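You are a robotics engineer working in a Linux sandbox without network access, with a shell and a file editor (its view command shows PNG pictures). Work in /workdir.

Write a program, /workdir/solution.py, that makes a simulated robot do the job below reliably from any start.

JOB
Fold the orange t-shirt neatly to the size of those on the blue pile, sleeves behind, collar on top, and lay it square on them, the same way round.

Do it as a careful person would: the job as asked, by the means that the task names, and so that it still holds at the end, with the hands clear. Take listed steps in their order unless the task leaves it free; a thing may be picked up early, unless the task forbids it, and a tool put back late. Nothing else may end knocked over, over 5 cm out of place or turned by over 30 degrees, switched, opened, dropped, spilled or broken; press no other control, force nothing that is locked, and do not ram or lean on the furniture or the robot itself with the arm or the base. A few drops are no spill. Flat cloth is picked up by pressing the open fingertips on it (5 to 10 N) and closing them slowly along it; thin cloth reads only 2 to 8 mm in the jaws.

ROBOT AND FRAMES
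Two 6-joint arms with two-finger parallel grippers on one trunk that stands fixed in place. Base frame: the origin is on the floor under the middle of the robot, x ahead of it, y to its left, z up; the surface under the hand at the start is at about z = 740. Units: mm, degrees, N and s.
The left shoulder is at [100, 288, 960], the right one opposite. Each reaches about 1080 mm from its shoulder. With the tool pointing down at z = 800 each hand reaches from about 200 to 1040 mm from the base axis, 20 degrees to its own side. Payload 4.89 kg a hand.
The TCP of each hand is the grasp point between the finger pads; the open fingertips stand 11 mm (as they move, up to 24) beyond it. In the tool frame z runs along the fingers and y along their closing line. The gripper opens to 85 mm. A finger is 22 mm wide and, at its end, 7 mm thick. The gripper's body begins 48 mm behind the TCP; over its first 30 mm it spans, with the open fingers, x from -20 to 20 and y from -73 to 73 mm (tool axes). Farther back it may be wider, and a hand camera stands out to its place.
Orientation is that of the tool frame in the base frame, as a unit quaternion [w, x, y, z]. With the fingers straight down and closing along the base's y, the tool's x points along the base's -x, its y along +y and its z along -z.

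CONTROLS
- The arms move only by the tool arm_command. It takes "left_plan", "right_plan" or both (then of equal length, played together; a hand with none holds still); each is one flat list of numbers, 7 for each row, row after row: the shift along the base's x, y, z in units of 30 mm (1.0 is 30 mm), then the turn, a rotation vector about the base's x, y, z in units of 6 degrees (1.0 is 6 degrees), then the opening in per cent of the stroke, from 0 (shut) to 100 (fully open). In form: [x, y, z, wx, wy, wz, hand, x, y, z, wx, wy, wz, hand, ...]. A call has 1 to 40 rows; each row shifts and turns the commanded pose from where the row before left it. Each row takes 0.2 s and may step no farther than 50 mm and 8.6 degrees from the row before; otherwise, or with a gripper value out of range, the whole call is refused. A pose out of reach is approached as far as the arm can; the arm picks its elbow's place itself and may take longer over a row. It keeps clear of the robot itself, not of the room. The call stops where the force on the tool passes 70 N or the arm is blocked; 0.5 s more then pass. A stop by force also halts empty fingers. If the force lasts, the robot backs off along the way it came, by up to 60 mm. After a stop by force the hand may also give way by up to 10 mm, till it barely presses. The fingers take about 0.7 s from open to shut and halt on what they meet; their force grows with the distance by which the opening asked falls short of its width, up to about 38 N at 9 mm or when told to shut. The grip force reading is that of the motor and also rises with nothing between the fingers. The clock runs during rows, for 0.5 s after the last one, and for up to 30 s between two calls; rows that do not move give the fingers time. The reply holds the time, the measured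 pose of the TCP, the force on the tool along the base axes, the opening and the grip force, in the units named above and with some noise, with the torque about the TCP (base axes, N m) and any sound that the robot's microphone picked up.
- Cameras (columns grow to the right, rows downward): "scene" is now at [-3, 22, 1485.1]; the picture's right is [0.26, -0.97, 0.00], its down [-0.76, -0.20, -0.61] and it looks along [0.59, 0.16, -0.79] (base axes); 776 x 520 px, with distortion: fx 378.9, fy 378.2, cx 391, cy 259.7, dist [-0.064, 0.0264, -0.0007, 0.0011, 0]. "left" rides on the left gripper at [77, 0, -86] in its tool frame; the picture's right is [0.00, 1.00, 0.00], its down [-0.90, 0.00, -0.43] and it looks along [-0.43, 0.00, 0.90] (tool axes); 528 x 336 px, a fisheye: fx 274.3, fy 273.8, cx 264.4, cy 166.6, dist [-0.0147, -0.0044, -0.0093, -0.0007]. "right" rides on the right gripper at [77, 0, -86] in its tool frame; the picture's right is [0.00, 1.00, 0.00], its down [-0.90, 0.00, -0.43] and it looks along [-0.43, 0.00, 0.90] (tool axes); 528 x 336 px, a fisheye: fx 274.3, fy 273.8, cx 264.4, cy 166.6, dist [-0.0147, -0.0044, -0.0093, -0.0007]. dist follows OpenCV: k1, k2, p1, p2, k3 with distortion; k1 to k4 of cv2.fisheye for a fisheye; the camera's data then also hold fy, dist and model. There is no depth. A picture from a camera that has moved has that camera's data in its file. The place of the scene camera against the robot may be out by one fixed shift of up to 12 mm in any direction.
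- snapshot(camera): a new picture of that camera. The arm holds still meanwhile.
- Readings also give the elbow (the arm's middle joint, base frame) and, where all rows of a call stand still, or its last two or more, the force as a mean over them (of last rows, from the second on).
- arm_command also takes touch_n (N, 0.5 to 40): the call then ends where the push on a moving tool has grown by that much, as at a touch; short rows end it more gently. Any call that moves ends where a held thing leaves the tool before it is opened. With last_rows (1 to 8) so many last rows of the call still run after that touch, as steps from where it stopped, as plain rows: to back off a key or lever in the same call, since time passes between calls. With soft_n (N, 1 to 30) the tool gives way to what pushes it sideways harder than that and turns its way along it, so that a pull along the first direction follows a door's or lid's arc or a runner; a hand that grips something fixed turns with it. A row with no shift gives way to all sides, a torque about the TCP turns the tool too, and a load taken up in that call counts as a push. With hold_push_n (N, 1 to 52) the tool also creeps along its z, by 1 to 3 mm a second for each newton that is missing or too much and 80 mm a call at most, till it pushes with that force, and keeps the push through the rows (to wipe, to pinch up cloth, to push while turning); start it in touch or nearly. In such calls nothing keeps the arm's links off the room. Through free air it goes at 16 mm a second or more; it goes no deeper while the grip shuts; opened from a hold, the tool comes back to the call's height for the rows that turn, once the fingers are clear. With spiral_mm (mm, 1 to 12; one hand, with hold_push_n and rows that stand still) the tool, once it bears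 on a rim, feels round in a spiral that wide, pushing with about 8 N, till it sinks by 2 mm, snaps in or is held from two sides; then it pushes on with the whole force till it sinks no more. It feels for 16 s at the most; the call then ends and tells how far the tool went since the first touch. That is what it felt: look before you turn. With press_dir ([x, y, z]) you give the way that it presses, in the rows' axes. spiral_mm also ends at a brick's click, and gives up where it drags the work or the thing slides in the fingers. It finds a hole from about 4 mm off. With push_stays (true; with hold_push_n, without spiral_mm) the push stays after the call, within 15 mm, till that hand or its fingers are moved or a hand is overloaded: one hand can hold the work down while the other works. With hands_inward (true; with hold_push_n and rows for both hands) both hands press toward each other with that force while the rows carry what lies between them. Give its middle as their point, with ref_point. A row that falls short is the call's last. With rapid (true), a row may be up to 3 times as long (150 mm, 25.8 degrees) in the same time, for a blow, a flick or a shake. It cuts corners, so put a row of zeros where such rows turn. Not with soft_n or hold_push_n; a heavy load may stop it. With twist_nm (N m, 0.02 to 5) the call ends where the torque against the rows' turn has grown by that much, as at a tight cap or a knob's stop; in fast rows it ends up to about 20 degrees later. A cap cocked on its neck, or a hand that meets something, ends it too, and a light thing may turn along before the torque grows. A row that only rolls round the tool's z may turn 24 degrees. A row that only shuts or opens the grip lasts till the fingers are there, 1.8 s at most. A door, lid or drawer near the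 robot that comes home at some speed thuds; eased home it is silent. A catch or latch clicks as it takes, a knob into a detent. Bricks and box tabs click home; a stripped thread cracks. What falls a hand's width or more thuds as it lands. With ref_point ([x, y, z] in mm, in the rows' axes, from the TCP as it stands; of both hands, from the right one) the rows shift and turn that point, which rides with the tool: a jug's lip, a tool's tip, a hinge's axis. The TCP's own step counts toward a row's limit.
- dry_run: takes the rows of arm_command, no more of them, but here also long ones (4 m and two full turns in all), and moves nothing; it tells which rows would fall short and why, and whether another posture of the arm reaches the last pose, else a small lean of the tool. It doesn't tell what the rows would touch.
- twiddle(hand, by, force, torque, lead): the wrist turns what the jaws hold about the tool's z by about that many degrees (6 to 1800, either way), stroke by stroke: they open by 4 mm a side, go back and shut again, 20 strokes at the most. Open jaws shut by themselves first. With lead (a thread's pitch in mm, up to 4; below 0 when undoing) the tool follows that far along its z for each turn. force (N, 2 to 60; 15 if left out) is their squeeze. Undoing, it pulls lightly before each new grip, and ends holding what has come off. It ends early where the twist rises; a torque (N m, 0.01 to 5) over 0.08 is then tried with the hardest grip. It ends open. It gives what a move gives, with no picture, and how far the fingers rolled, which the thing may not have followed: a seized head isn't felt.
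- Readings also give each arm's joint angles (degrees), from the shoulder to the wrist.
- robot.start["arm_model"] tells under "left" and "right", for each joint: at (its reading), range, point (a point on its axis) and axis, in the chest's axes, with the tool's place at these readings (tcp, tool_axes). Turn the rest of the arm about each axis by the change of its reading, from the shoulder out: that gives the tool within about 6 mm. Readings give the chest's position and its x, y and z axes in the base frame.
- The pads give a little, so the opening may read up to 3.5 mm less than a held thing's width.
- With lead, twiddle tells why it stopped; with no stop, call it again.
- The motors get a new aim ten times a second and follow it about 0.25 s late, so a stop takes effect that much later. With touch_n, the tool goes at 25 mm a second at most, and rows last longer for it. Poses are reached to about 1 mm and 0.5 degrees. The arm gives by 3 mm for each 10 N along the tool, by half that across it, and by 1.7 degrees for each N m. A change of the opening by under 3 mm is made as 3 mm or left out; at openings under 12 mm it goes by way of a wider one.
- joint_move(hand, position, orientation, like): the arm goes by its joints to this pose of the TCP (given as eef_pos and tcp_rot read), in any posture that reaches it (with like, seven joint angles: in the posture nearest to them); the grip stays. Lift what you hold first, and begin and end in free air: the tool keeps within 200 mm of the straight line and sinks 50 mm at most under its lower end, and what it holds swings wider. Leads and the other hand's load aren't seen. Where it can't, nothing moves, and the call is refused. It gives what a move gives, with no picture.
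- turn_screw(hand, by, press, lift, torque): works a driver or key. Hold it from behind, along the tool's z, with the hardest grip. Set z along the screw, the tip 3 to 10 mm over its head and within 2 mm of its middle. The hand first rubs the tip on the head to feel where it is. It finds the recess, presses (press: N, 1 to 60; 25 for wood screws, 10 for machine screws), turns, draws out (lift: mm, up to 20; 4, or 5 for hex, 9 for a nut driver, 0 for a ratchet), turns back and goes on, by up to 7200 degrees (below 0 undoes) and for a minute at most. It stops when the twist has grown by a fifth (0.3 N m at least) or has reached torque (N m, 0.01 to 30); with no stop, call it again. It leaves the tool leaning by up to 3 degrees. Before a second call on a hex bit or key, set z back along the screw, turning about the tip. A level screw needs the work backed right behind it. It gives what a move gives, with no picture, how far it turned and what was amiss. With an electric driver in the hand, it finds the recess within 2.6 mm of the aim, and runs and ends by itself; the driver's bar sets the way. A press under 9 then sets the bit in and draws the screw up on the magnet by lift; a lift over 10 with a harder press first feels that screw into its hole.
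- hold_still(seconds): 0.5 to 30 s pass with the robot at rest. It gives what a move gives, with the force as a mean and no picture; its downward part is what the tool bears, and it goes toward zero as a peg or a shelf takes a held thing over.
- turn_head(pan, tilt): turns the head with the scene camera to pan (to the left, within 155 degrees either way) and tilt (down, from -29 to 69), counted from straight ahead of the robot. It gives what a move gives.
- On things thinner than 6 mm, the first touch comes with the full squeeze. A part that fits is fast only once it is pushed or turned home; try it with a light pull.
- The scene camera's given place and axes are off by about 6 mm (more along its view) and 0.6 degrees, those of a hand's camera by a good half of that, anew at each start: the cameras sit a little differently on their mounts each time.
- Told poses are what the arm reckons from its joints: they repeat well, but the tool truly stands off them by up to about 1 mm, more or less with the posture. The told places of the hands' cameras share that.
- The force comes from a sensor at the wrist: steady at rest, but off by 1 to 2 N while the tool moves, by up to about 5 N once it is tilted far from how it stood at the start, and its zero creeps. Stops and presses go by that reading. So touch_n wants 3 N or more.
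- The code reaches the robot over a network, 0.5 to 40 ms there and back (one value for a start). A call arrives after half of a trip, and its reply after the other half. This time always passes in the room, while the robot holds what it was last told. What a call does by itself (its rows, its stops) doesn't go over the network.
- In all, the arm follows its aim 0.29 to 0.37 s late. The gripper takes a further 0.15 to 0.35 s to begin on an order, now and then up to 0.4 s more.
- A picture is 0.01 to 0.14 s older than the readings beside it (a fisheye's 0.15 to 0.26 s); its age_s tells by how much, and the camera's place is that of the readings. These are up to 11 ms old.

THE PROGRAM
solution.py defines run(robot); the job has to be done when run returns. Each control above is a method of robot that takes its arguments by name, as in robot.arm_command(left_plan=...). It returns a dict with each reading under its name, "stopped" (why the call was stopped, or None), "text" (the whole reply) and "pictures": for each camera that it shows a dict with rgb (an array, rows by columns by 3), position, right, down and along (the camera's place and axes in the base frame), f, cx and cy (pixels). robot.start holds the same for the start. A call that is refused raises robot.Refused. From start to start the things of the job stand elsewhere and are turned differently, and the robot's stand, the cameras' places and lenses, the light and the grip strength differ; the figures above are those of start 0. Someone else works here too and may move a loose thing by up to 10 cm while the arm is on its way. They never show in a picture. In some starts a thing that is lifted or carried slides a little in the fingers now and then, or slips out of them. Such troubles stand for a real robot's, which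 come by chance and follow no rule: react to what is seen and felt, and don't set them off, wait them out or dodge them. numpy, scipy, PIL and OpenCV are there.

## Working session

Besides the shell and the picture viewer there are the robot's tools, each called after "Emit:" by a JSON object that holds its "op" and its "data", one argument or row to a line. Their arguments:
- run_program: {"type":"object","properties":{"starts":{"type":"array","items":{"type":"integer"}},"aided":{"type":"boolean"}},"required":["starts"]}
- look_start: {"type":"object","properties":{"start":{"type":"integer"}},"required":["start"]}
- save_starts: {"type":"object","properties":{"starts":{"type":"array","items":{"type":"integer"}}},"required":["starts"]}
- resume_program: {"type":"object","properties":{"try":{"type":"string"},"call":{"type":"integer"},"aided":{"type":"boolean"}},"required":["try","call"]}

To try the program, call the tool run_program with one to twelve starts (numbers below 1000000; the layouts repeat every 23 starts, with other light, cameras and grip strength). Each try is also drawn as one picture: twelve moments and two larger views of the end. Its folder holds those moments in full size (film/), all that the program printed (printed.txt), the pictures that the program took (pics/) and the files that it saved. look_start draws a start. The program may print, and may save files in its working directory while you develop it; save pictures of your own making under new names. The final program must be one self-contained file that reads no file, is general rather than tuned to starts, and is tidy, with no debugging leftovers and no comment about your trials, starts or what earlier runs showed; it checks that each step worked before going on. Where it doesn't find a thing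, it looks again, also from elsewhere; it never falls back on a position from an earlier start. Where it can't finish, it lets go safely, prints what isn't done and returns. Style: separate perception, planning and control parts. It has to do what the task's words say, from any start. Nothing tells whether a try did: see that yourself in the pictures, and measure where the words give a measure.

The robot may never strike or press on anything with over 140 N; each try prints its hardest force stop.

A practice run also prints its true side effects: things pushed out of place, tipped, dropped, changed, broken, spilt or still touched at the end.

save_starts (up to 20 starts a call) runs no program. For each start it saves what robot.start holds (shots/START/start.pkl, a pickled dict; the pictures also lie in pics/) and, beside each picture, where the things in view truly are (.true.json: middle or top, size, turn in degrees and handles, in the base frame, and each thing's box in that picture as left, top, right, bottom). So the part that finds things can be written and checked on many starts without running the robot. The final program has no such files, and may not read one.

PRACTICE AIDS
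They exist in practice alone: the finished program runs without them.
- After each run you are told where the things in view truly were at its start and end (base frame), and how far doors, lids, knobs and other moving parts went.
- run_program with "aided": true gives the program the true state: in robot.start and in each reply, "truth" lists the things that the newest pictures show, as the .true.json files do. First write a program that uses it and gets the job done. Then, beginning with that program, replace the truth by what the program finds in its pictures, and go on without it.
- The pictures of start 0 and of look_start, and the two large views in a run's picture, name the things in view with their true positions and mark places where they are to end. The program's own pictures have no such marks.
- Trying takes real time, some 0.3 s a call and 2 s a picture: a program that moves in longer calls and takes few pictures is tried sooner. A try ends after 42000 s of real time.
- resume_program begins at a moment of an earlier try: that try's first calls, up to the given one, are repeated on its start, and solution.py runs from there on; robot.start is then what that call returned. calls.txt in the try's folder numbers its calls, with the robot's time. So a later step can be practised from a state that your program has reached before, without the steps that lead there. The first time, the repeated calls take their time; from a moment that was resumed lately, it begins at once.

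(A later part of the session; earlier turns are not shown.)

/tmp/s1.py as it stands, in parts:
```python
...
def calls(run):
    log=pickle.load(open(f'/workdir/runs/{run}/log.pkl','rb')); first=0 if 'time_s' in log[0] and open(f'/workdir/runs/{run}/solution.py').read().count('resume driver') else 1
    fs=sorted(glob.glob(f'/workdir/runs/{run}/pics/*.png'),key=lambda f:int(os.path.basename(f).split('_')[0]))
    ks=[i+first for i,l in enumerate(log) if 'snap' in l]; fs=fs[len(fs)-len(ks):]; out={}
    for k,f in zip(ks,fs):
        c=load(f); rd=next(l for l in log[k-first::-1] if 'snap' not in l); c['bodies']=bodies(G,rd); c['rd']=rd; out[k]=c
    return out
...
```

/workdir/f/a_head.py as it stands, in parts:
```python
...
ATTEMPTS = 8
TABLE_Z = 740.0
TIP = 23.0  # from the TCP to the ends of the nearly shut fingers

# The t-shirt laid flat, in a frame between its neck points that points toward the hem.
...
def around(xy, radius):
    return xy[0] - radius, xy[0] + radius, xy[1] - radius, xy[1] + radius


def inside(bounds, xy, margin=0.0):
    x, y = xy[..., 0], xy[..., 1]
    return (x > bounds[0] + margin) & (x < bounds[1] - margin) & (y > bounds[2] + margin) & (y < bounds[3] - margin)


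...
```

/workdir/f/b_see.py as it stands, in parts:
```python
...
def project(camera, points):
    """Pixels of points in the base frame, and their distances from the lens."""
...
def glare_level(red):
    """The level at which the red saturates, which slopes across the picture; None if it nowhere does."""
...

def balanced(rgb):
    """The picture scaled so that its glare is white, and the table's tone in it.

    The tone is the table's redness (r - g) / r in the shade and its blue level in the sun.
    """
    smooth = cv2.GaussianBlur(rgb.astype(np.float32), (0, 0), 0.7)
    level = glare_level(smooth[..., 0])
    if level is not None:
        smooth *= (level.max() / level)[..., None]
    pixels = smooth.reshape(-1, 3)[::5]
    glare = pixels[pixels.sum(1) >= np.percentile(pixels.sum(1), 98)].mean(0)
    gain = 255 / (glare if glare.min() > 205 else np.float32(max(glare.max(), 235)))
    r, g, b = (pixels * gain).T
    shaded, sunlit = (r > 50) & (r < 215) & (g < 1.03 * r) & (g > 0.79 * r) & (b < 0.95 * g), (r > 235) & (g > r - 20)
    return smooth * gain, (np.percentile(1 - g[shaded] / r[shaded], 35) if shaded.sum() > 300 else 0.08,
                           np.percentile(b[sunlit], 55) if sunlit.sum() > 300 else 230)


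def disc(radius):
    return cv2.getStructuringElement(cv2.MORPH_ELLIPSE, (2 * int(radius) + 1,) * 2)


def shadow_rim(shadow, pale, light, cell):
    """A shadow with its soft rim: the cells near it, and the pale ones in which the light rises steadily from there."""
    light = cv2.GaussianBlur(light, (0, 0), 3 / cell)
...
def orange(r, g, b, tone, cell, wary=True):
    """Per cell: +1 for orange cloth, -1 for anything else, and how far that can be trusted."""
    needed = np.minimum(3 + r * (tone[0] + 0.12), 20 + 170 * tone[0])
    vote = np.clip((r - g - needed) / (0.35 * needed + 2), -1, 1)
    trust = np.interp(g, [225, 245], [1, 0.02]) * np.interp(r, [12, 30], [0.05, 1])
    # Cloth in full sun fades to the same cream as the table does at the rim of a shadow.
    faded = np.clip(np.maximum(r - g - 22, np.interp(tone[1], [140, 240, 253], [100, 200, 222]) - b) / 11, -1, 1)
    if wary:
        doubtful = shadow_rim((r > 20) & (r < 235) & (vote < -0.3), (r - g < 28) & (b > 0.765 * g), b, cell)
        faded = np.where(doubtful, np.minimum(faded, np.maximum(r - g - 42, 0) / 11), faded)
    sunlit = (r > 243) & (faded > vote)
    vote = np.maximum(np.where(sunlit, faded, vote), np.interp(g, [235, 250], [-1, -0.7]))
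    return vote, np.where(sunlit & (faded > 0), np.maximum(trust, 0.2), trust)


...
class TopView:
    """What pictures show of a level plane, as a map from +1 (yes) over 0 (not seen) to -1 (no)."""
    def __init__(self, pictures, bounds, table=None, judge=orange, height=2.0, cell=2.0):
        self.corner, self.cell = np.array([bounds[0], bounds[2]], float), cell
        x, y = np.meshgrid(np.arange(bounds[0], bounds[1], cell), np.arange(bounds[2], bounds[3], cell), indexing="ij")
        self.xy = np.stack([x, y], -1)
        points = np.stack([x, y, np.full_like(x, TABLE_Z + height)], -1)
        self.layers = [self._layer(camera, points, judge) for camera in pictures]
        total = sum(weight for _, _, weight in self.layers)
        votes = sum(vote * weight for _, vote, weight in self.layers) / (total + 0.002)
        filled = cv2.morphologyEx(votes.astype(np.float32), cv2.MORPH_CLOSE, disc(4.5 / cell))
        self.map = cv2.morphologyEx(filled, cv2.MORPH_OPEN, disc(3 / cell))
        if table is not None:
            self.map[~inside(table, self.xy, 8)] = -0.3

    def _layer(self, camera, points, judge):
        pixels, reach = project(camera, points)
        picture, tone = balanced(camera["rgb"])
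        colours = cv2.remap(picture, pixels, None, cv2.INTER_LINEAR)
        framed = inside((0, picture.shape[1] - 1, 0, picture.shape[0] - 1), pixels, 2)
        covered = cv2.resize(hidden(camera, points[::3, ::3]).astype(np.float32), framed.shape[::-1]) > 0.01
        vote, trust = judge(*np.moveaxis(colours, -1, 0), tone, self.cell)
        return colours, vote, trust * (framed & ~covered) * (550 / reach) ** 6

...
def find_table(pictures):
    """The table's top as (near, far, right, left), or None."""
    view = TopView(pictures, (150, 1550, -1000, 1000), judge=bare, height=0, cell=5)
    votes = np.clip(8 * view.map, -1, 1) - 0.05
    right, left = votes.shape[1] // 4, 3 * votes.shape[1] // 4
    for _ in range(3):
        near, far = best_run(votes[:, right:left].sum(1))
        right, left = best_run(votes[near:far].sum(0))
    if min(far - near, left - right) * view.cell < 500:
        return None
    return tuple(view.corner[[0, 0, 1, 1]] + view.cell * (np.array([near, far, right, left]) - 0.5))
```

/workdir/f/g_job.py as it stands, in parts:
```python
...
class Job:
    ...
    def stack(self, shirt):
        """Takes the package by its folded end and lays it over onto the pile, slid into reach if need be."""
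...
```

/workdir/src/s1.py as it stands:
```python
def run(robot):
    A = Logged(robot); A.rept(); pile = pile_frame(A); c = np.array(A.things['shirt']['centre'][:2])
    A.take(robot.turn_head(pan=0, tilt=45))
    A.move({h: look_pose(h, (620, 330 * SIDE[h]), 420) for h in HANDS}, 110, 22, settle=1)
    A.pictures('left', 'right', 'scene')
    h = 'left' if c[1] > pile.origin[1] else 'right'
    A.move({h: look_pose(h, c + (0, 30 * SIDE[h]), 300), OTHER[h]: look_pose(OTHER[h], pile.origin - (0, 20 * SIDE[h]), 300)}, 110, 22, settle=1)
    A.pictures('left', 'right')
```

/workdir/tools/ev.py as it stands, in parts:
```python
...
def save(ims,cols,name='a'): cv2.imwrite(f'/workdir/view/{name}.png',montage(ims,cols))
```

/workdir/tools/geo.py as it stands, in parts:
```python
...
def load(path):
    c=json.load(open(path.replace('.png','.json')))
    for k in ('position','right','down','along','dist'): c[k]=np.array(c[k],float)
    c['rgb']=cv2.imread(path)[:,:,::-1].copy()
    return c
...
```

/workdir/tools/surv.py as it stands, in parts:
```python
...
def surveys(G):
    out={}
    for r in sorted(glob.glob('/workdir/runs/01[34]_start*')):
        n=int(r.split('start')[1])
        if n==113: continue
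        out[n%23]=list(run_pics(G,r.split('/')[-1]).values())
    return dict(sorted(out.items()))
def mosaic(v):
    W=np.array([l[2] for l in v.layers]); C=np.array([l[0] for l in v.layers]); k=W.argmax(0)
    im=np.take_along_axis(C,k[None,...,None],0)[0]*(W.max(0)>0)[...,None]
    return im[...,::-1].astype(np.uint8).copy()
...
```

View /workdir/view/a.png

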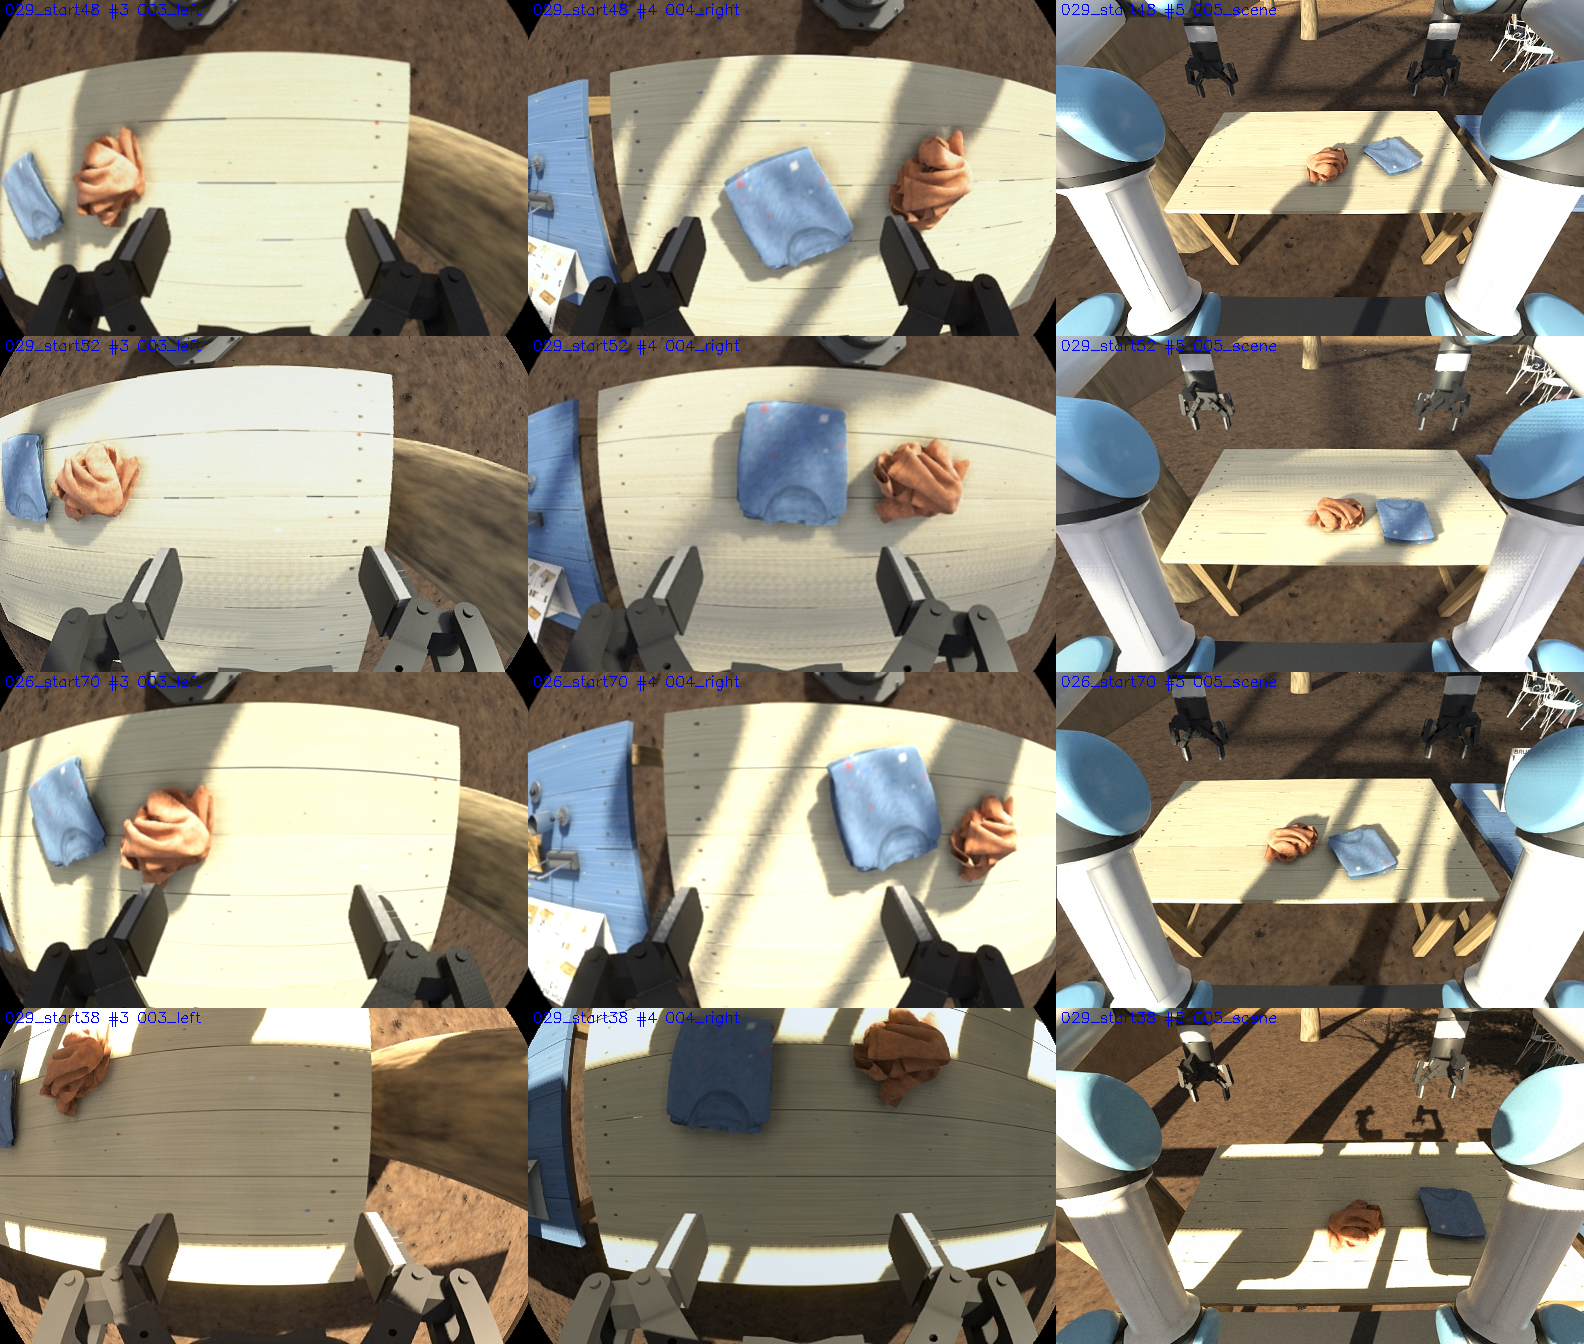

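```bash
cd /workdir && cp -r f old/f_0000 && python3 - <<'E'
import re
p='f/b_see.py'; s=open(p).read()
a=s.index('def balanced(rgb):'); b=s.index('def disc(radius):')
s=s[:a]+'''def balanced(rgb):
    """The picture scaled so that its glare is white."""
    smooth = cv2.GaussianBlur(rgb.astype(np.float32), (0, 0), 0.7)
    level = glare_level(smooth[..., 0])
    if level is not None:
        smooth *= (level.max() / level)[..., None]
    pixels = smooth.reshape(-1, 3)[::5]
    glare = pixels[pixels.sum(1) >= np.percentile(pixels.sum(1), 98)].mean(0)
    return smooth * (255 / (glare if glare.min() > 205 else np.float32(max(glare.max(), 235))))


def table_tone(camera, picture, table):
    """The table's redness (r - g) / r in the shade and its blue level in the sun."""
    corners = project(camera, plane(np.add(table, (20, -20, 20, -20)), 10, 0))[0].reshape(-1, 2).astype(np.int32)
    corners, mask = corners[corners[:, 0] > -1000], np.zeros(picture.shape[:2], np.uint8)
    if len(corners):
        cv2.fillConvexPoly(mask, cv2.convexHull(corners), 1)
    r, g, b = picture[mask > 0][::5].T
    shaded, sunlit = (r > 50) & (r < 215) & (g < 1.03 * r) & (g > 0.79 * r) & (b < 0.95 * g), (r > 235) & (g > r - 20)
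    return (np.percentile(1 - g[shaded] / r[shaded], 35) if shaded.sum() > 300 else 0.08,
            np.percentile(b[sunlit], 55) if sunlit.sum() > 300 else 230)


'''+s[b:]
s=s.replace('''        x, y = np.meshgrid(np.arange(bounds[0], bounds[1], cell), np.arange(bounds[2], bounds[3], cell), indexing="ij")
        self.xy = np.stack([x, y], -1)
        points = np.stack([x, y, np.full_like(x, TABLE_Z + height)], -1)
        self.layers = [self._layer(camera, points, judge) for camera in pictures]
''','''        points = plane(bounds, cell, height)
        self.xy = points[..., :2]
        self.layers = [self._layer(camera, points, judge, table or AHEAD) for camera in pictures]
''')
s=s.replace('''    def _layer(self, camera, points, judge):
        pixels, reach = project(camera, points)
        picture, tone = balanced(camera["rgb"])
''','''    def _layer(self, camera, points, judge, table):
        pixels, reach = project(camera, points)
        picture = balanced(camera["rgb"])
''')
s=s.replace("vote, trust = judge(*np.moveaxis(colours, -1, 0), tone, self.cell)","vote, trust = judge(*np.moveaxis(colours, -1, 0), table_tone(camera, picture, table), self.cell)")
open(p,'w').write(s)
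p='f/a_head.py'; s=open(p).read()
s=s.replace('''def inside(bounds''','''def plane(bounds, cell, height):
    """A level grid of points."""
    x, y = np.meshgrid(np.arange(bounds[0], bounds[1], float(cell)), np.arange(bounds[2], bounds[3], float(cell)), indexing="ij")
    return np.stack([x, y, np.full_like(x, TABLE_Z + height)], -1)


def inside(bounds''')
s=s.replace('''TABLE_Z = 740.0
''','''TABLE_Z = 740.0
AHEAD = (620, 1000, -500, 500)  # where the table's colour is sampled before its edges are known
''')
open(p,'w').write(s)
E
cat > /tmp/t1.py <<'E'
from s1 import *
import json
TT=json.load(open('/workdir/tools/tables.json')); TT['21']=[252,1058,-708,708]
def all_surveys():
    out={}
    for n,p in surveys(G).items(): out['013_start%d'%n]=p[:3]
    for d in sorted(glob.glob('/workdir/runs/0*')):
        run=os.path.basename(d)
        if not os.path.exists(d+'/debug.txt') or not os.path.exists(d+'/log.pkl'): continue
        if 'survey/look' not in ''.join(open(d+'/debug.txt').readlines()[:3]): continue
        C=calls(run); ks=sorted(C)[:3]; out[run]=[C[k] for k in ks]
    return out
if __name__=='__main__':
    S=all_surveys()
    for run,pics in S.items():
        n=int(run.split('start')[1]); t=find_table(pics); T=TT[str(n%23)]
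        print(run,T,np.round(np.array(t)-T),[np.round(table_tone(c,balanced(c['rgb']),AHEAD),2).tolist() for c in pics],[np.round(float(table_tone(c,balanced(c['rgb']),T)[0]),2) for c in pics])
E
cd /tmp && python3 t1.py | sed 's/np.float64//g; s/\([0-9]\.[0-9][0-9]\)[0-9]*/\1/g'
```

```text
013_start0 [292, 1122, -557, 842] [ 0.  0. -0.  0.] [[0.07, 249.30], [0.07, 251.16], [0.07, 210.67]] [(0.07), (0.07), (0.06)]
013_start1 [447, 1247, -602, 797] [-4.  0. -0.  0.] [[0.10, 254.67], [0.09, 254.08], [0.10, 241.75]] [(0.11), (0.1), (0.11)]
013_start2 [497, 1307, -757, 647] [ 0.  0. -6.  0.] [[0.01, 254.80], [0.05, 254.27], [0.05, 240.47]] [(0.01), (0.05), (0.06)]
013_start3 [347, 1152, -507, 887] [ 0.  0. -0.  0.] [[0.1, 230.0], [0.06, 230.0], [0.08, 230.0]] [(0.1), (0.06), (0.08)]
013_start4 [597, 1397, -752, 642] [ 0.  0. -0. -4.] [[0.07, 250.39], [0.05, 253.33], [0.07, 245.21]] [(0.07), (0.05), (0.08)]
013_start5 [342, 1157, -707, 702] [ 0.  0. -0.  0.] [[0.09, 244.17], [0.03, 219.33], [0.07, 208.67]] [(0.09), (0.04), (0.08)]
013_start6 [447, 1272, -797, 607] [ 0.  0. -0.  0.] [[0.12, 253.07], [0.11, 252.25], [0.10, 242.49]] [(0.12), (0.12), (0.09)]
013_start7 [207, 1012, -667, 757] [ 0.  0. -0.  0.] [[0.10, 253.00], [0.11, 242.22], [0.10, 229.27]] [(0.09), (0.12), (0.08)]
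013_start8 [207, 997, -757, 647] [ 0.  0. -0.  0.] [[0.10, 239.72], [0.09, 252.97], [0.10, 225.77]] [(0.1), (0.09), (0.1)]
013_start9 [497, 1332, -762, 642] [ 0.  6. -0. 10.] [[0.11, 254.27], [0.10, 247.07], [0.10, 251.47]] [(0.1), (0.09), (0.07)]
013_start10 [202, 992, -852, 567] [-54.   0.  -0.   0.] [[0.09, 232.75], [0.15, 243.75], [0.10, 216.66]] [(0.09), (0.13), (0.07)]
013_start11 [397, 1207, -752, 652] [ 0.  0. -0.  0.] [[0.10, 252.96], [0.12, 230.0], [0.10, 237.55]] [(0.1), (0.12), (0.1)]
013_start12 [247, 1067, -502, 897] [ 0.  0. -0.  0.] [[0.10, 247.19], [0.11, 237.99], [0.10, 220.85]] [(0.1), (0.12), (0.09)]
013_start13 [397, 1212, -742, 667] [0. 0. 4. 0.] [[0.17, 240.97], [0.08, 230.0], [0.07, 230.0]] [(0.17), (0.09), (0.07)]
013_start14 [297, 1112, -747, 657] [ 0.  0. -0.  0.] [[0.11, 247.61], [0.05, 254.75], [0.11, 254.44]] [(0.11), (0.05), (0.11)]
013_start15 [197, 997, -857, 552] [ 0.  6. -0.  0.] [[0.12, 254.69], [0.11, 249.16], [0.15, 235.5]] [(0.13), (0.12), (0.13)]
013_start16 [247, 1057, -712, 702] [ 0.  0. -0.  0.] [[0.0, 230.0], [0.04, 230.0], [0.05, 230.0]] [(0.0), (0.04), (0.05)]
013_start17 [352, 1167, -707, 702] [ 0.  0. -0.  0.] [[0.03, 252.16], [0.05, 250.60], [0.05, 253.67]] [(0.05), (0.05), (0.05)]
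013_start18 [200, 997, -652, 752] [-2.  0. -0.  0.] [[0.02, 254.75], [0.03, 254.80], [-0.00, 254.32]] [(0.03), (0.04), (-0.01)]
013_start19 [652, 1452, -657, 747] [ 0.  0. -0.  0.] [[0.08, 230.0], [0.1, 230.0], [0.09, 230.0]] [(0.08), (0.1), (0.09)]
013_start20 [257, 1047, -602, 807] [ 0.  0. -0.  0.] [[0.10, 246.16], [0.10, 247.89], [0.08, 248.44]] [(0.1), (0.1), (0.1)]
013_start22 [547, 1372, -607, 807] [ 0.  0. -0.  0.] [[0.03, 244.72], [0.02, 243.53], [0.05, 235.83]] [(0.05), (0.04), (0.05)]
016_start13 [397, 1212, -742, 667] [  0.   0. -20. -20.] [[0.05, 253.52], [0.05, 250.75], [0.05, 251.80]] [(0.05), (0.05), (0.05)]
016_start8 [207, 997, -757, 647] [-20.  -4.   4.   6.] [[0.07, 197.61], [0.09, 201.91], [0.1, 230.0]] [(0.07), (0.09), (0.1)]
021_start27 [597, 1397, -752, 642] [  0.  56. -10.  30.] [[0.10, 254.55], [0.10, 246.78], [0.10, 231.99]] [(0.11), (0.11), (0.11)]
021_start30 [207, 1012, -667, 757] [-10. -10.  14.  -4.] [[0.05, 252.92], [0.07, 253.50], [0.07, 217.16]] [(0.03), (0.05), (0.05)]
022_start26 [347, 1152, -507, 887] [-4. 20.  4. 20.] [[0.05, 207.36], [0.07, 203.92], [0.07, 230.0]] [(0.07), (0.07), (0.08)]
022_start34 [397, 1207, -752, 652] [ 6. 26.  4. -4.] [[0.03, 254.78], [0.03, 254.32], [0.05, 217.89]] [(0.04), (0.04), (0.04)]
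023_start26 [347, 1152, -507, 887] [ 0. 20.  4. 20.] [[0.05, 208.77], [0.07, 201.69], [0.07, 230.0]] [(0.07), (0.07), (0.08)]
023_start30 [207, 1012, -667, 757] [-10. -10.  14. -10.] [[0.05, 252.88], [0.07, 253.5], [0.07, 216.92]] [(0.03), (0.05), (0.05)]
024_start47 [447, 1247, -602, 797] [ 0. 46. -6.  0.] [[0.12, 251.02], [0.12, 250.55], [0.11, 220.94]] [(0.12), (0.13), (0.11)]
024_start50 [597, 1397, -752, 642] [  6.  36. -16.   6.] [[0.05, 254.52], [0.05, 254.50], [0.07, 254.25]] [(0.05), (0.05), (0.07)]
026_start65 [652, 1452, -657, 747] [-10.  30.  -6.  20.] [[0.07, 252.96], [0.09, 253.72], [0.09, 233.77]] [(0.09), (0.09), (0.09)]
026_start70 [447, 1247, -602, 797] [ 0. 30. -6.  0.] [[0.01, 248.92], [0.02, 236.86], [0.02, 199.22]] [(0.02), (0.03), (0.03)]
027_start43 [257, 1047, -602, 807] [ -4.  20.   4. -14.] [[0.11, 253.0], [0.09, 252.77], [0.09, 233.33]] [(0.12), (0.08), (0.08)]
027_start59 [397, 1212, -742, 667] [ -4.  -4. -16. -10.] [[0.07, 252.52], [0.07, 253.72], [0.07, 249.75]] [(0.07), (0.07), (0.06)]
028_start33 [202, 992, -852, 567] [-14.   6.  -0. -20.] [[0.05, 251.75], [0.02, 254.47], [0.07, 219.94]] [(0.05), (0.02), (0.06)]
028_start44 [252, 1058, -708, 708] [ 0. -0.  0. -0.] [[0.18, 247.72], [0.12, 254.63], [0.08, 254.34]] [(0.18), (0.08), (0.08)]
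028_start46 [292, 1122, -557, 842] [ 0.  0. 10. 10.] [[0.05, 242.55], [0.02, 247.39], [0.07, 219.64]] [(0.05), (0.03), (0.07)]
028_start49 [347, 1152, -507, 887] [ 0.  6.  4. 10.] [[0.07, 248.05], [0.07, 236.75], [0.05, 219.35]] [(0.08), (0.07), (0.06)]
029_start37 [297, 1112, -747, 657] [  0. -20. -10. -10.] [[0.07, 249.25], [0.07, 241.61], [0.10, 215.58]] [(0.08), (0.07), (0.1)]
029_start38 [197, 997, -857, 552] [-50.   0.  14.  -4.] [[0.07, 254.75], [0.07, 251.55], [0.07, 247.55]] [(0.09), (0.08), (0.08)]
029_start39 [247, 1057, -712, 702] [  0. -10.   4.  -4.] [[0.10, 252.08], [0.10, 245.38], [0.11, 210.94]] [(0.11), (0.1), (0.11)]
029_start41 [200, 997, -652, 752] [-2. 10.  4.  0.] [[0.05, 254.36], [0.05, 254.41], [0.05, 230.0]] [(0.06), (0.06), (0.05)]
029_start45 [547, 1372, -607, 807] [  6. -34.  10.  -4.] [[0.03, 230.0], [0.05, 230.0], [0.06, 230.0]] [(0.04), (0.05), (0.06)]
029_start48 [497, 1307, -757, 647] [  0.  26. -10.   6.] [[0.09, 247.10], [0.03, 223.5], [0.03, 196.83]] [(0.09), (0.04), (0.04)]
029_start52 [447, 1272, -797, 607] [ -4. -14. -10.  -4.] [[0.02, 233.22], [0.08, 232.68], [0.02, 198.86]] [(0.02), (0.08), (0.03)]
029_start53 [207, 1012, -667, 757] [-10. -14.  20.  -4.] [[0.10, 241.57], [0.11, 243.19], [0.11, 218.58]] [(0.1), (0.12), (0.1)]
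```

```bash
cd /tmp && cat > t2.py <<'E'
from t1 import *
S=all_surveys(); ims=[]
for run in ('013_start10','029_start38','028_start44','013_start13'):
    pics=S[run]
    v=TopView(pics,(50,1550,-1000,1000),judge=bare,height=0,cell=5)
    ims+=[mosaic(v)[::-1,::-1].copy(), cv2.cvtColor(((v.map[::-1,::-1]+1)*127).astype(np.uint8),cv2.COLOR_GRAY2BGR)]
    ims+=[cv2.resize(pics[k]['rgb'][...,::-1],(400,300)) for k in (0,2)]
save(ims,4)
E
python3 t2.py
```

```text
(no output)
```

View /workdir/view/a.png

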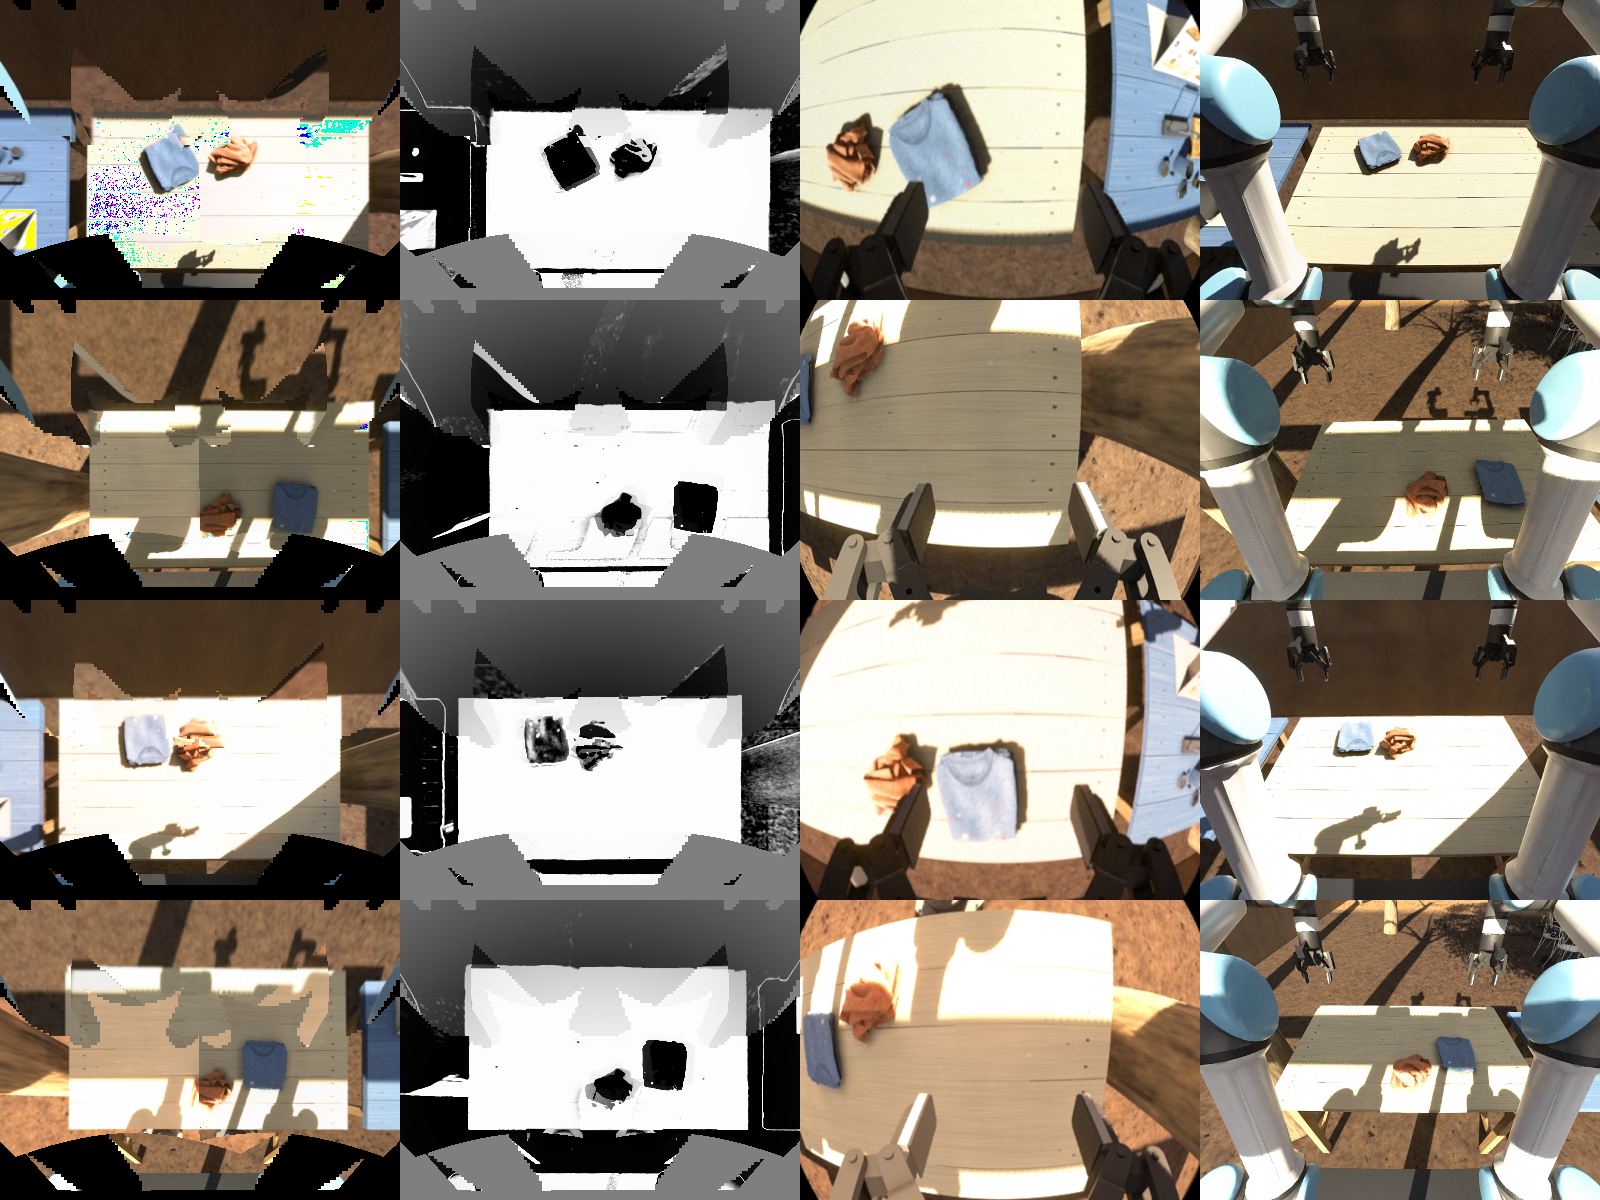

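```bash
cd /workdir && sed -i 's/TopView(pictures, (150, 1550, -1000, 1000)/TopView(pictures, (180, 1550, -1000, 1000)/' f/b_see.py && cd /tmp && cat > t3.py <<'E'
from t1 import *
O={}; exec(''.join(open(f).read() for f in sorted(glob.glob('/workdir/old/f_0000/[a-y]_*.py'))),O)
res=[]
for d in sorted(glob.glob('/workdir/runs/02[1-9]*')):
    run=os.path.basename(d); n=int(run.split('start')[1]); T=tuple(TT[str(n%23)])
    if not os.path.exists(d+'/log.pkl'): continue
    C=calls(run)
    for k,c in C.items():
        if c['model']!='fisheye': continue
        a=O['balanced'](c['rgb'])[1]; b=table_tone(c,balanced(c['rgb']),T)
        if abs(a[0]-b[0])>0.02 or abs(a[1]-b[1])>4:
            va=O['TopView']([c],T,T,cell=3); vb=TopView([c],T,T,cell=3); near=np.linalg.norm(vb.xy-c['position'][:2],axis=-1)<0.9*(c['position'][2]-740)
            gain=((vb.map>0.1)&(va.map<=0.1)&near).sum()*9; loss=((vb.map<=0.1)&(va.map>0.1)&near).sum()*9
            res.append((run,k,np.round(a,2),np.round(b,2),gain,loss)); print(*res[-1])
pickle.dump(res,open('t3.pkl','wb'))
E
python3 t3.py | awk '{ if ($(NF)>300 || $(NF-1)>300) print }'
```

```text
026_start70 3 [  0.07 243.64] [  0.02 244.13] 1359 0
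026_start70 9 [  0.1  244.15] [  0.07 244.37] 450 0
026_start70 18 [  0.19 249.44] [  0.07 250.04] 783 0
026_start70 27 [  0.04 254.57] [  0.02 254.62] 666 0
026_start70 37 [  0.14 242.53] [  0.03 243.19] 3474 0
026_start70 54 [  0.09 242.37] [  0.03 242.92] 2241 0
026_start70 71 [  0.14 244.43] [  0.05 244.64] 1755 0
026_start70 75 [  0.13 243.67] [  0.03 244.22] 3033 0
026_start70 79 [  0.14 244.55] [  0.05 244.79] 1692 0
026_start70 97 [  0.05 251.7 ] [  0.02 252.52] 1350 0
026_start70 110 [  0.15 244.39] [  0.06 244.82] 3726 0
026_start70 111 [  0.05 254.59] [  0.03 254.61] 621 0
026_start70 122 [  0.18 243.86] [  0.07 243.97] 882 0
026_start70 127 [  0.14 243.29] [  0.05 243.77] 4455 0
028_start33 9 [  0.17 254.33] [  0.02 254.35] 1827 0
028_start33 40 [  0.11 254.27] [  0.02 254.29] 1539 0
028_start44 9 [  0.13 254.66] [  0.1  254.67] 1953 0
029_start48 3 [  0.16 242.83] [  0.09 243.13] 1341 0
029_start48 7 [  0.17 240.87] [  0.05 241.04] 1881 0
029_start48 12 [  0.1  245.05] [  0.06 245.43] 1071 0
029_start48 13 [  0.07 223.65] [  0.05 223.21] 459 0
029_start48 19 [  0.11 243.98] [  0.05 244.23] 1080 0
029_start48 26 [  0.11 244.79] [  0.05 245.07] 1089 0
029_start48 27 [  0.05 227.51] [  0.03 226.99] 360 0
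029_start48 33 [  0.11 244.95] [  0.06 245.25] 1107 0
029_start48 40 [  0.1 244.9] [  0.05 245.25] 1044 0
029_start48 41 [  0.08 225.26] [  0.04 224.73] 756 0
029_start48 47 [  0.12 249.15] [  0.04 249.81] 1962 0
029_start48 48 [  0.12 226.05] [  0.04 225.54] 1368 0
029_start48 51 [  0.18 248.1 ] [  0.06 248.18] 522 0
029_start48 54 [  0.1  245.07] [  0.06 245.37] 882 0
029_start48 58 [  0.18 248.26] [  0.06 248.33] 432 0
029_start52 4 [  0.17 243.79] [  0.08 243.48] 3375 0
029_start52 7 [  0.17 244.99] [  0.08 244.79] 2925 0
029_start52 41 [  0.16 229.93] [  0.03 227.99] 684 0
029_start52 91 [  0.17 239.55] [  0.04 239.51] 378 0
029_start52 97 [  0.13 236.39] [  0.03 235.01] 306 0
```

```bash
cd /tmp && cat > t4.py <<'E'
from t1 import *
O={}; exec(''.join(open(f).read() for f in sorted(glob.glob('/workdir/old/f_0000/[a-y]_*.py'))),O)
ims=[]
for run,ks in (('026_start70',(37,54,75,110,127)),('028_start33',(9,40)),('029_start48',(7,)),('029_start52',(7,))):
    C=calls(run); n=int(run.split('start')[1]); T=tuple(TT[str(n%23)])
    for k in ks:
        c=C[k]; B=around(c['position'][:2],420)
        va=O['TopView']([c],B,T,cell=1.7); vb=TopView([c],B,T,cell=1.7); im=np.clip(vb.layers[0][0],0,255)[...,::-1].astype(np.uint8).copy()
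        for v,col in ((va,(255,0,0)),(vb,(0,200,0))):
            cv2.drawContours(im,cv2.findContours((v.map>0.1).astype(np.uint8),cv2.RETR_LIST,cv2.CHAIN_APPROX_NONE)[0],-1,col,1)
        cv2.putText(im,run+' #%d'%k,(4,14),0,.5,(255,0,0)); ims.append(im)
save(ims,3)
E
python3 t4.py
```

```text
(no output)
```

View /workdir/view/a.png

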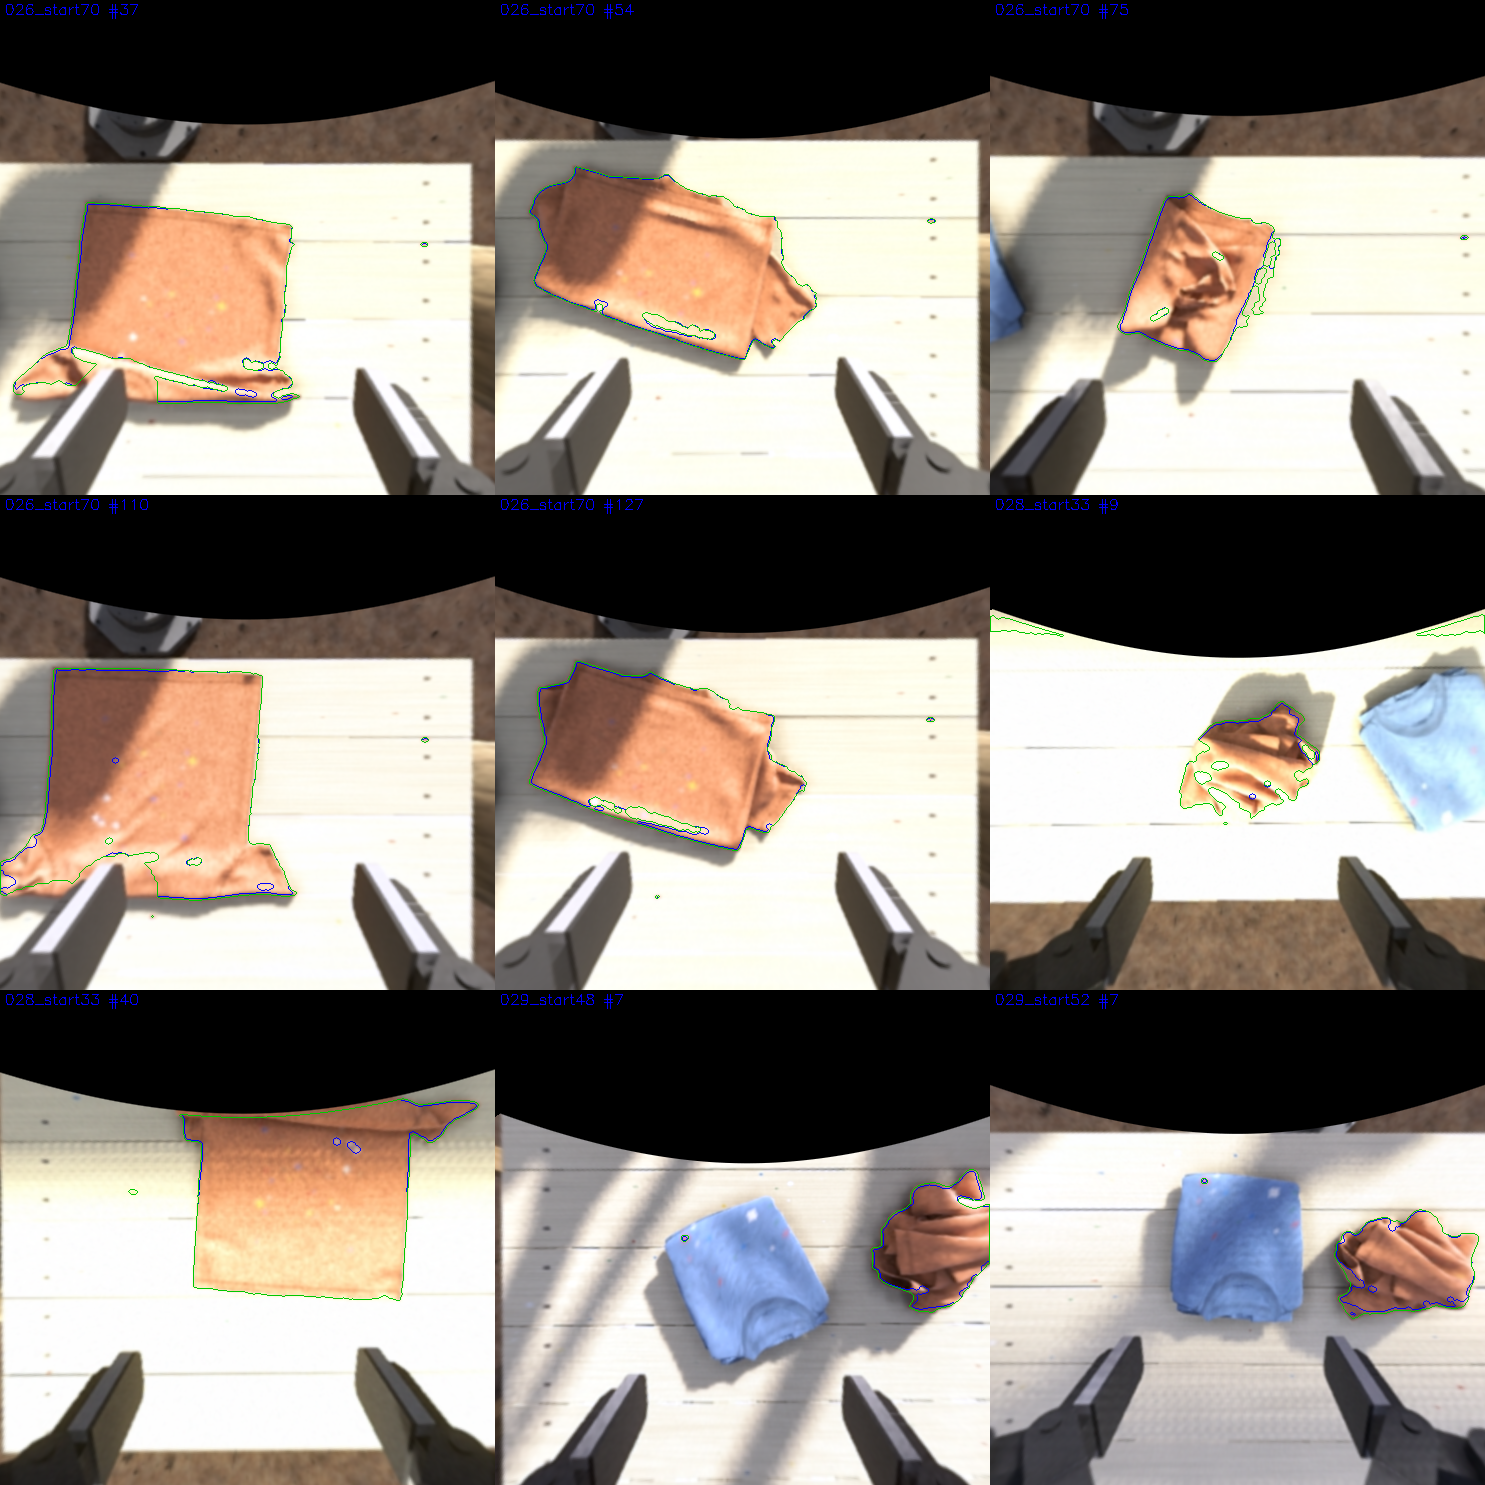

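```bash
cd /workdir && python3 - <<'E'
p='f/b_see.py'; s=open(p).read()
s=s.replace("    needed = np.minimum(3 + r * (tone[0] + 0.12), 20 + 170 * tone[0])\n","    redness = max(tone[0], 0.04)\n    needed = np.minimum(3 + r * (redness + 0.12), 20 + 170 * redness)\n")
open(p,'w').write(s)
E
grep -v "^#" runs/029_start41/debug.txt | cut -c1-220 | head -90; cat runs/029_start41/printed.txt
```

```text
      truth [[892,2,742],[824,48,745],[822,105,741],[873,-68,741]] neck [714.0, 39.0, 749.0] top 828.0
      find_table (198,1.01e+03,-648,752)
      find_pile [809.0,339.7]
      seam_depth -0.00618
      seam_depth 0.0595
      measure_pile F(815,338,353.6)
      MODE front
      aim [891.8,-67.9] [9.0,2.5]
      truth [[526,-173,741],[632,55,747],[578,41,741],[614,-364,741]] neck [511.0, -125.0, 742.0] top 785.0
      truth [[526,-173,741],[632,55,747],[578,41,741],[615,-364,741]] neck [511.0, -125.0, 742.0] top 785.0
      aim [596.9,38.4] [12.0,1.7]
      truth [[598,-62,742],[805,188,746],[750,170,743],[748,-317,748]] neck [613.0, -74.0, 749.0] top 778.0
      find_skirt (F(859,-104,175.0),0.037)
      find_sleeves None
>>> Setback: the shirt did not open out.
      truth [[520,-123,742],[674,79,742],[634,73,742],[610,-360,741]] neck [510.0, -122.0, 754.0] top 778.0
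      aim [651.6,58.0] [10.9,5.9]
      truth [[581,-79,744],[790,186,744],[755,176,741],[750,-314,741]] neck [626.0, -69.0, 746.0] top 776.0
      find_skirt (F(859,-111,175.0),0.0375)
      find_sleeves None
>>> Setback: the shirt did not open out.
      truth [[581,-79,744],[790,186,744],[755,176,741],[749,-314,741]] neck [626.0, -69.0, 746.0] top 773.0
      find_pile [809.2,339.9]
      aim [781.9,170.2] [2.2,-1.7]
      truth [[653,-102,742],[574,-411,756],[576,-393,747],[492,110,743]] neck [641.0, -123.0, 751.0] top 793.0
      truth [[653,-102,742],[574,-411,756],[576,-393,746],[492,110,744]] neck [641.0, -124.0, 751.0] top 793.0
      aim [484.4,94.7] [-3.9,-0.3]
      truth [[546,-110,742],[778,-351,749],[774,-335,741],[784,197,741]] neck [689.0, -70.0, 742.0] top 786.0
      find_skirt (F(857,-136,172.5),0.0359)
      find_sleeves None
>>> Setback: the shirt did not open out.
      truth [[612,-132,743],[575,-411,755],[578,-393,745],[561,126,742]] neck [563.0, -129.0, 758.0] top 791.0
      aim [549.3,109.9] [2.3,0.5]
      truth [[545,-114,742],[778,-352,750],[774,-334,741],[780,198,741]] neck [686.0, -66.0, 742.0] top 786.0
      find_skirt (F(860,-184,165.0),0.0301)
      find_sleeves None
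>>> Setback: the shirt did not open out.
      truth [[545,-114,742],[784,-349,745],[775,-334,741],[780,198,741]] neck [686.0, -66.0, 742.0] top 783.0
      find_pile [809.7,339.1]
      aim [781.5,184.4] [-0.5,1.4]
      truth [[581,-143,743],[657,79,742],[477,89,744],[569,-403,755]] neck [562.0, -149.0, 742.0] top 788.0
      aim [606.8,92.1] [9.5,0.3]
      truth [[603,-21,742],[785,176,742],[476,90,745],[773,-338,750]] neck [567.0, -184.0, 742.0] top 778.0
      find_skirt (F(962,-8,188.3),0.461)
      find_sleeves {l:([476.1,88.9],[-0.8,0.6]),r:([774.4,-330.5],[-0.0,-1.0])}
      aim [489.0,77.9] [6.0,5.6]
      truth [[778,-228,742],[792,111,742],[413,201,746],[422,-324,741]] neck [527.0, -61.0, 742.0] top 769.0
      find_skirt (F(318,-39,358.2),0.794)
      aim [777.3,111.2] [0.9,-3.0]
      aim [767.1,-217.7] [-2.9,2.1]
      folding_place F(705,-46,180.0)
      truth [[511,-220,890],[510,126,892],[608,199,744],[542,-249,741]] neck [697.0, -68.0, 742.0] top 912.0
      find_collar (F(713,-63,179.2),0.824)
      seam_depth -0.00154
      FORCED front
>>> Setback: the shirt lies face up.
      truth [[683,-230,742],[695,102,748],[608,201,743],[545,-250,741]] neck [702.0, -66.0, 742.0] top 771.0
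      find_pile [806.5,340.3]
      aim [597.0,189.5] [-2.0,-3.3]
      truth [[607,52,742],[503,-30,748],[570,-409,766],[582,115,743]] neck [552.0, -146.0, 743.0] top 788.0
      truth [[607,52,742],[503,-30,748],[570,-408,766],[582,115,743]] neck [552.0, -146.0, 743.0] top 788.0
      aim [598.4,98.8] [-6.8,1.1]
      truth [[448,107,742],[430,-247,747],[774,-345,761],[775,191,752]] neck [693.0, -75.0, 746.0] top 770.0
      find_skirt (F(903,-92,176.2),0.763)
      find_sleeves {l:([774.6,199.3],[0.0,1.0]),r:([774.7,-331.8],[-0.0,-1.0])}
      truth [[448,107,742],[430,-247,747],[774,-345,761],[775,191,752]] neck [693.0, -75.0, 746.0] top 769.0
      aim [774.6,182.3] [0.0,-7.2]
      truth [[742,132,747],[769,-224,742],[410,-337,744],[389,203,741]] neck [479.0, -63.0, 742.0] top 765.0
      find_skirt (F(294,-78,364.2),0.829)
      aim [734.4,118.7] [-2.2,2.8]
      aim [758.4,-209.4] [-2.6,-5.2]
      folding_place F(705,-46,180.0)
      truth [[509,122,897],[510,-218,892],[616,-304,741],[609,221,743]] neck [701.0, -41.0, 742.0] top 907.0
      find_collar (F(725,-44,181.2),0.818)
      seam_depth 0.0382
>>> Setback: the shirt lies face up.
      truth [[696,125,746],[701,-220,742],[618,-306,741],[609,221,743]] neck [705.0, -40.0, 742.0] top 762.0
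      find_pile [809.7,339.4]
      aim [598.9,211.3] [-1.3,-5.3]
      truth [[524,-31,782],[598,24,741],[630,103,753],[570,-411,763]] neck [497.0, -130.0, 749.0] top 785.0
      truth [[524,-31,782],[598,24,741],[630,103,753],[569,-411,763]] neck [497.0, -130.0, 749.0] top 785.0
      aim [618.2,85.3] [10.0,5.8]
      truth [[457,-223,742],[448,87,742],[778,196,757],[774,-347,757]] neck [701.0, -68.0, 746.0] top 772.0
      find_skirt (F(901,-73,179.8),0.764)
      find_sleeves {l:([774.8,198.1],[0.0,1.0]),r:([774.8,-331.6],[-0.0,-1.0])}
      aim [774.8,181.1] [1.0,0.3]
      truth [[770,-231,749],[753,123,744],[398,201,741],[420,-337,745]] neck [492.0, -60.0, 742.0] top 767.0
      find_skirt (F(298,-75,362.8),0.821)
      aim [743.1,111.6] [-2.0,0.9]
      aim [759.3,-217.0] [-0.8,-5.0]
#27 Setback: the shirt did not open out.
#41 Setback: the shirt did not open out.
#66 Setback: the shirt did not open out.
#81 Setback: the shirt did not open out.
#132 Setback: the shirt lies face up.
#185 Setback: the shirt lies face up.
#286 The shirt measures 240 by 230 mm and lies within 14 mm of the pile's edges.
```

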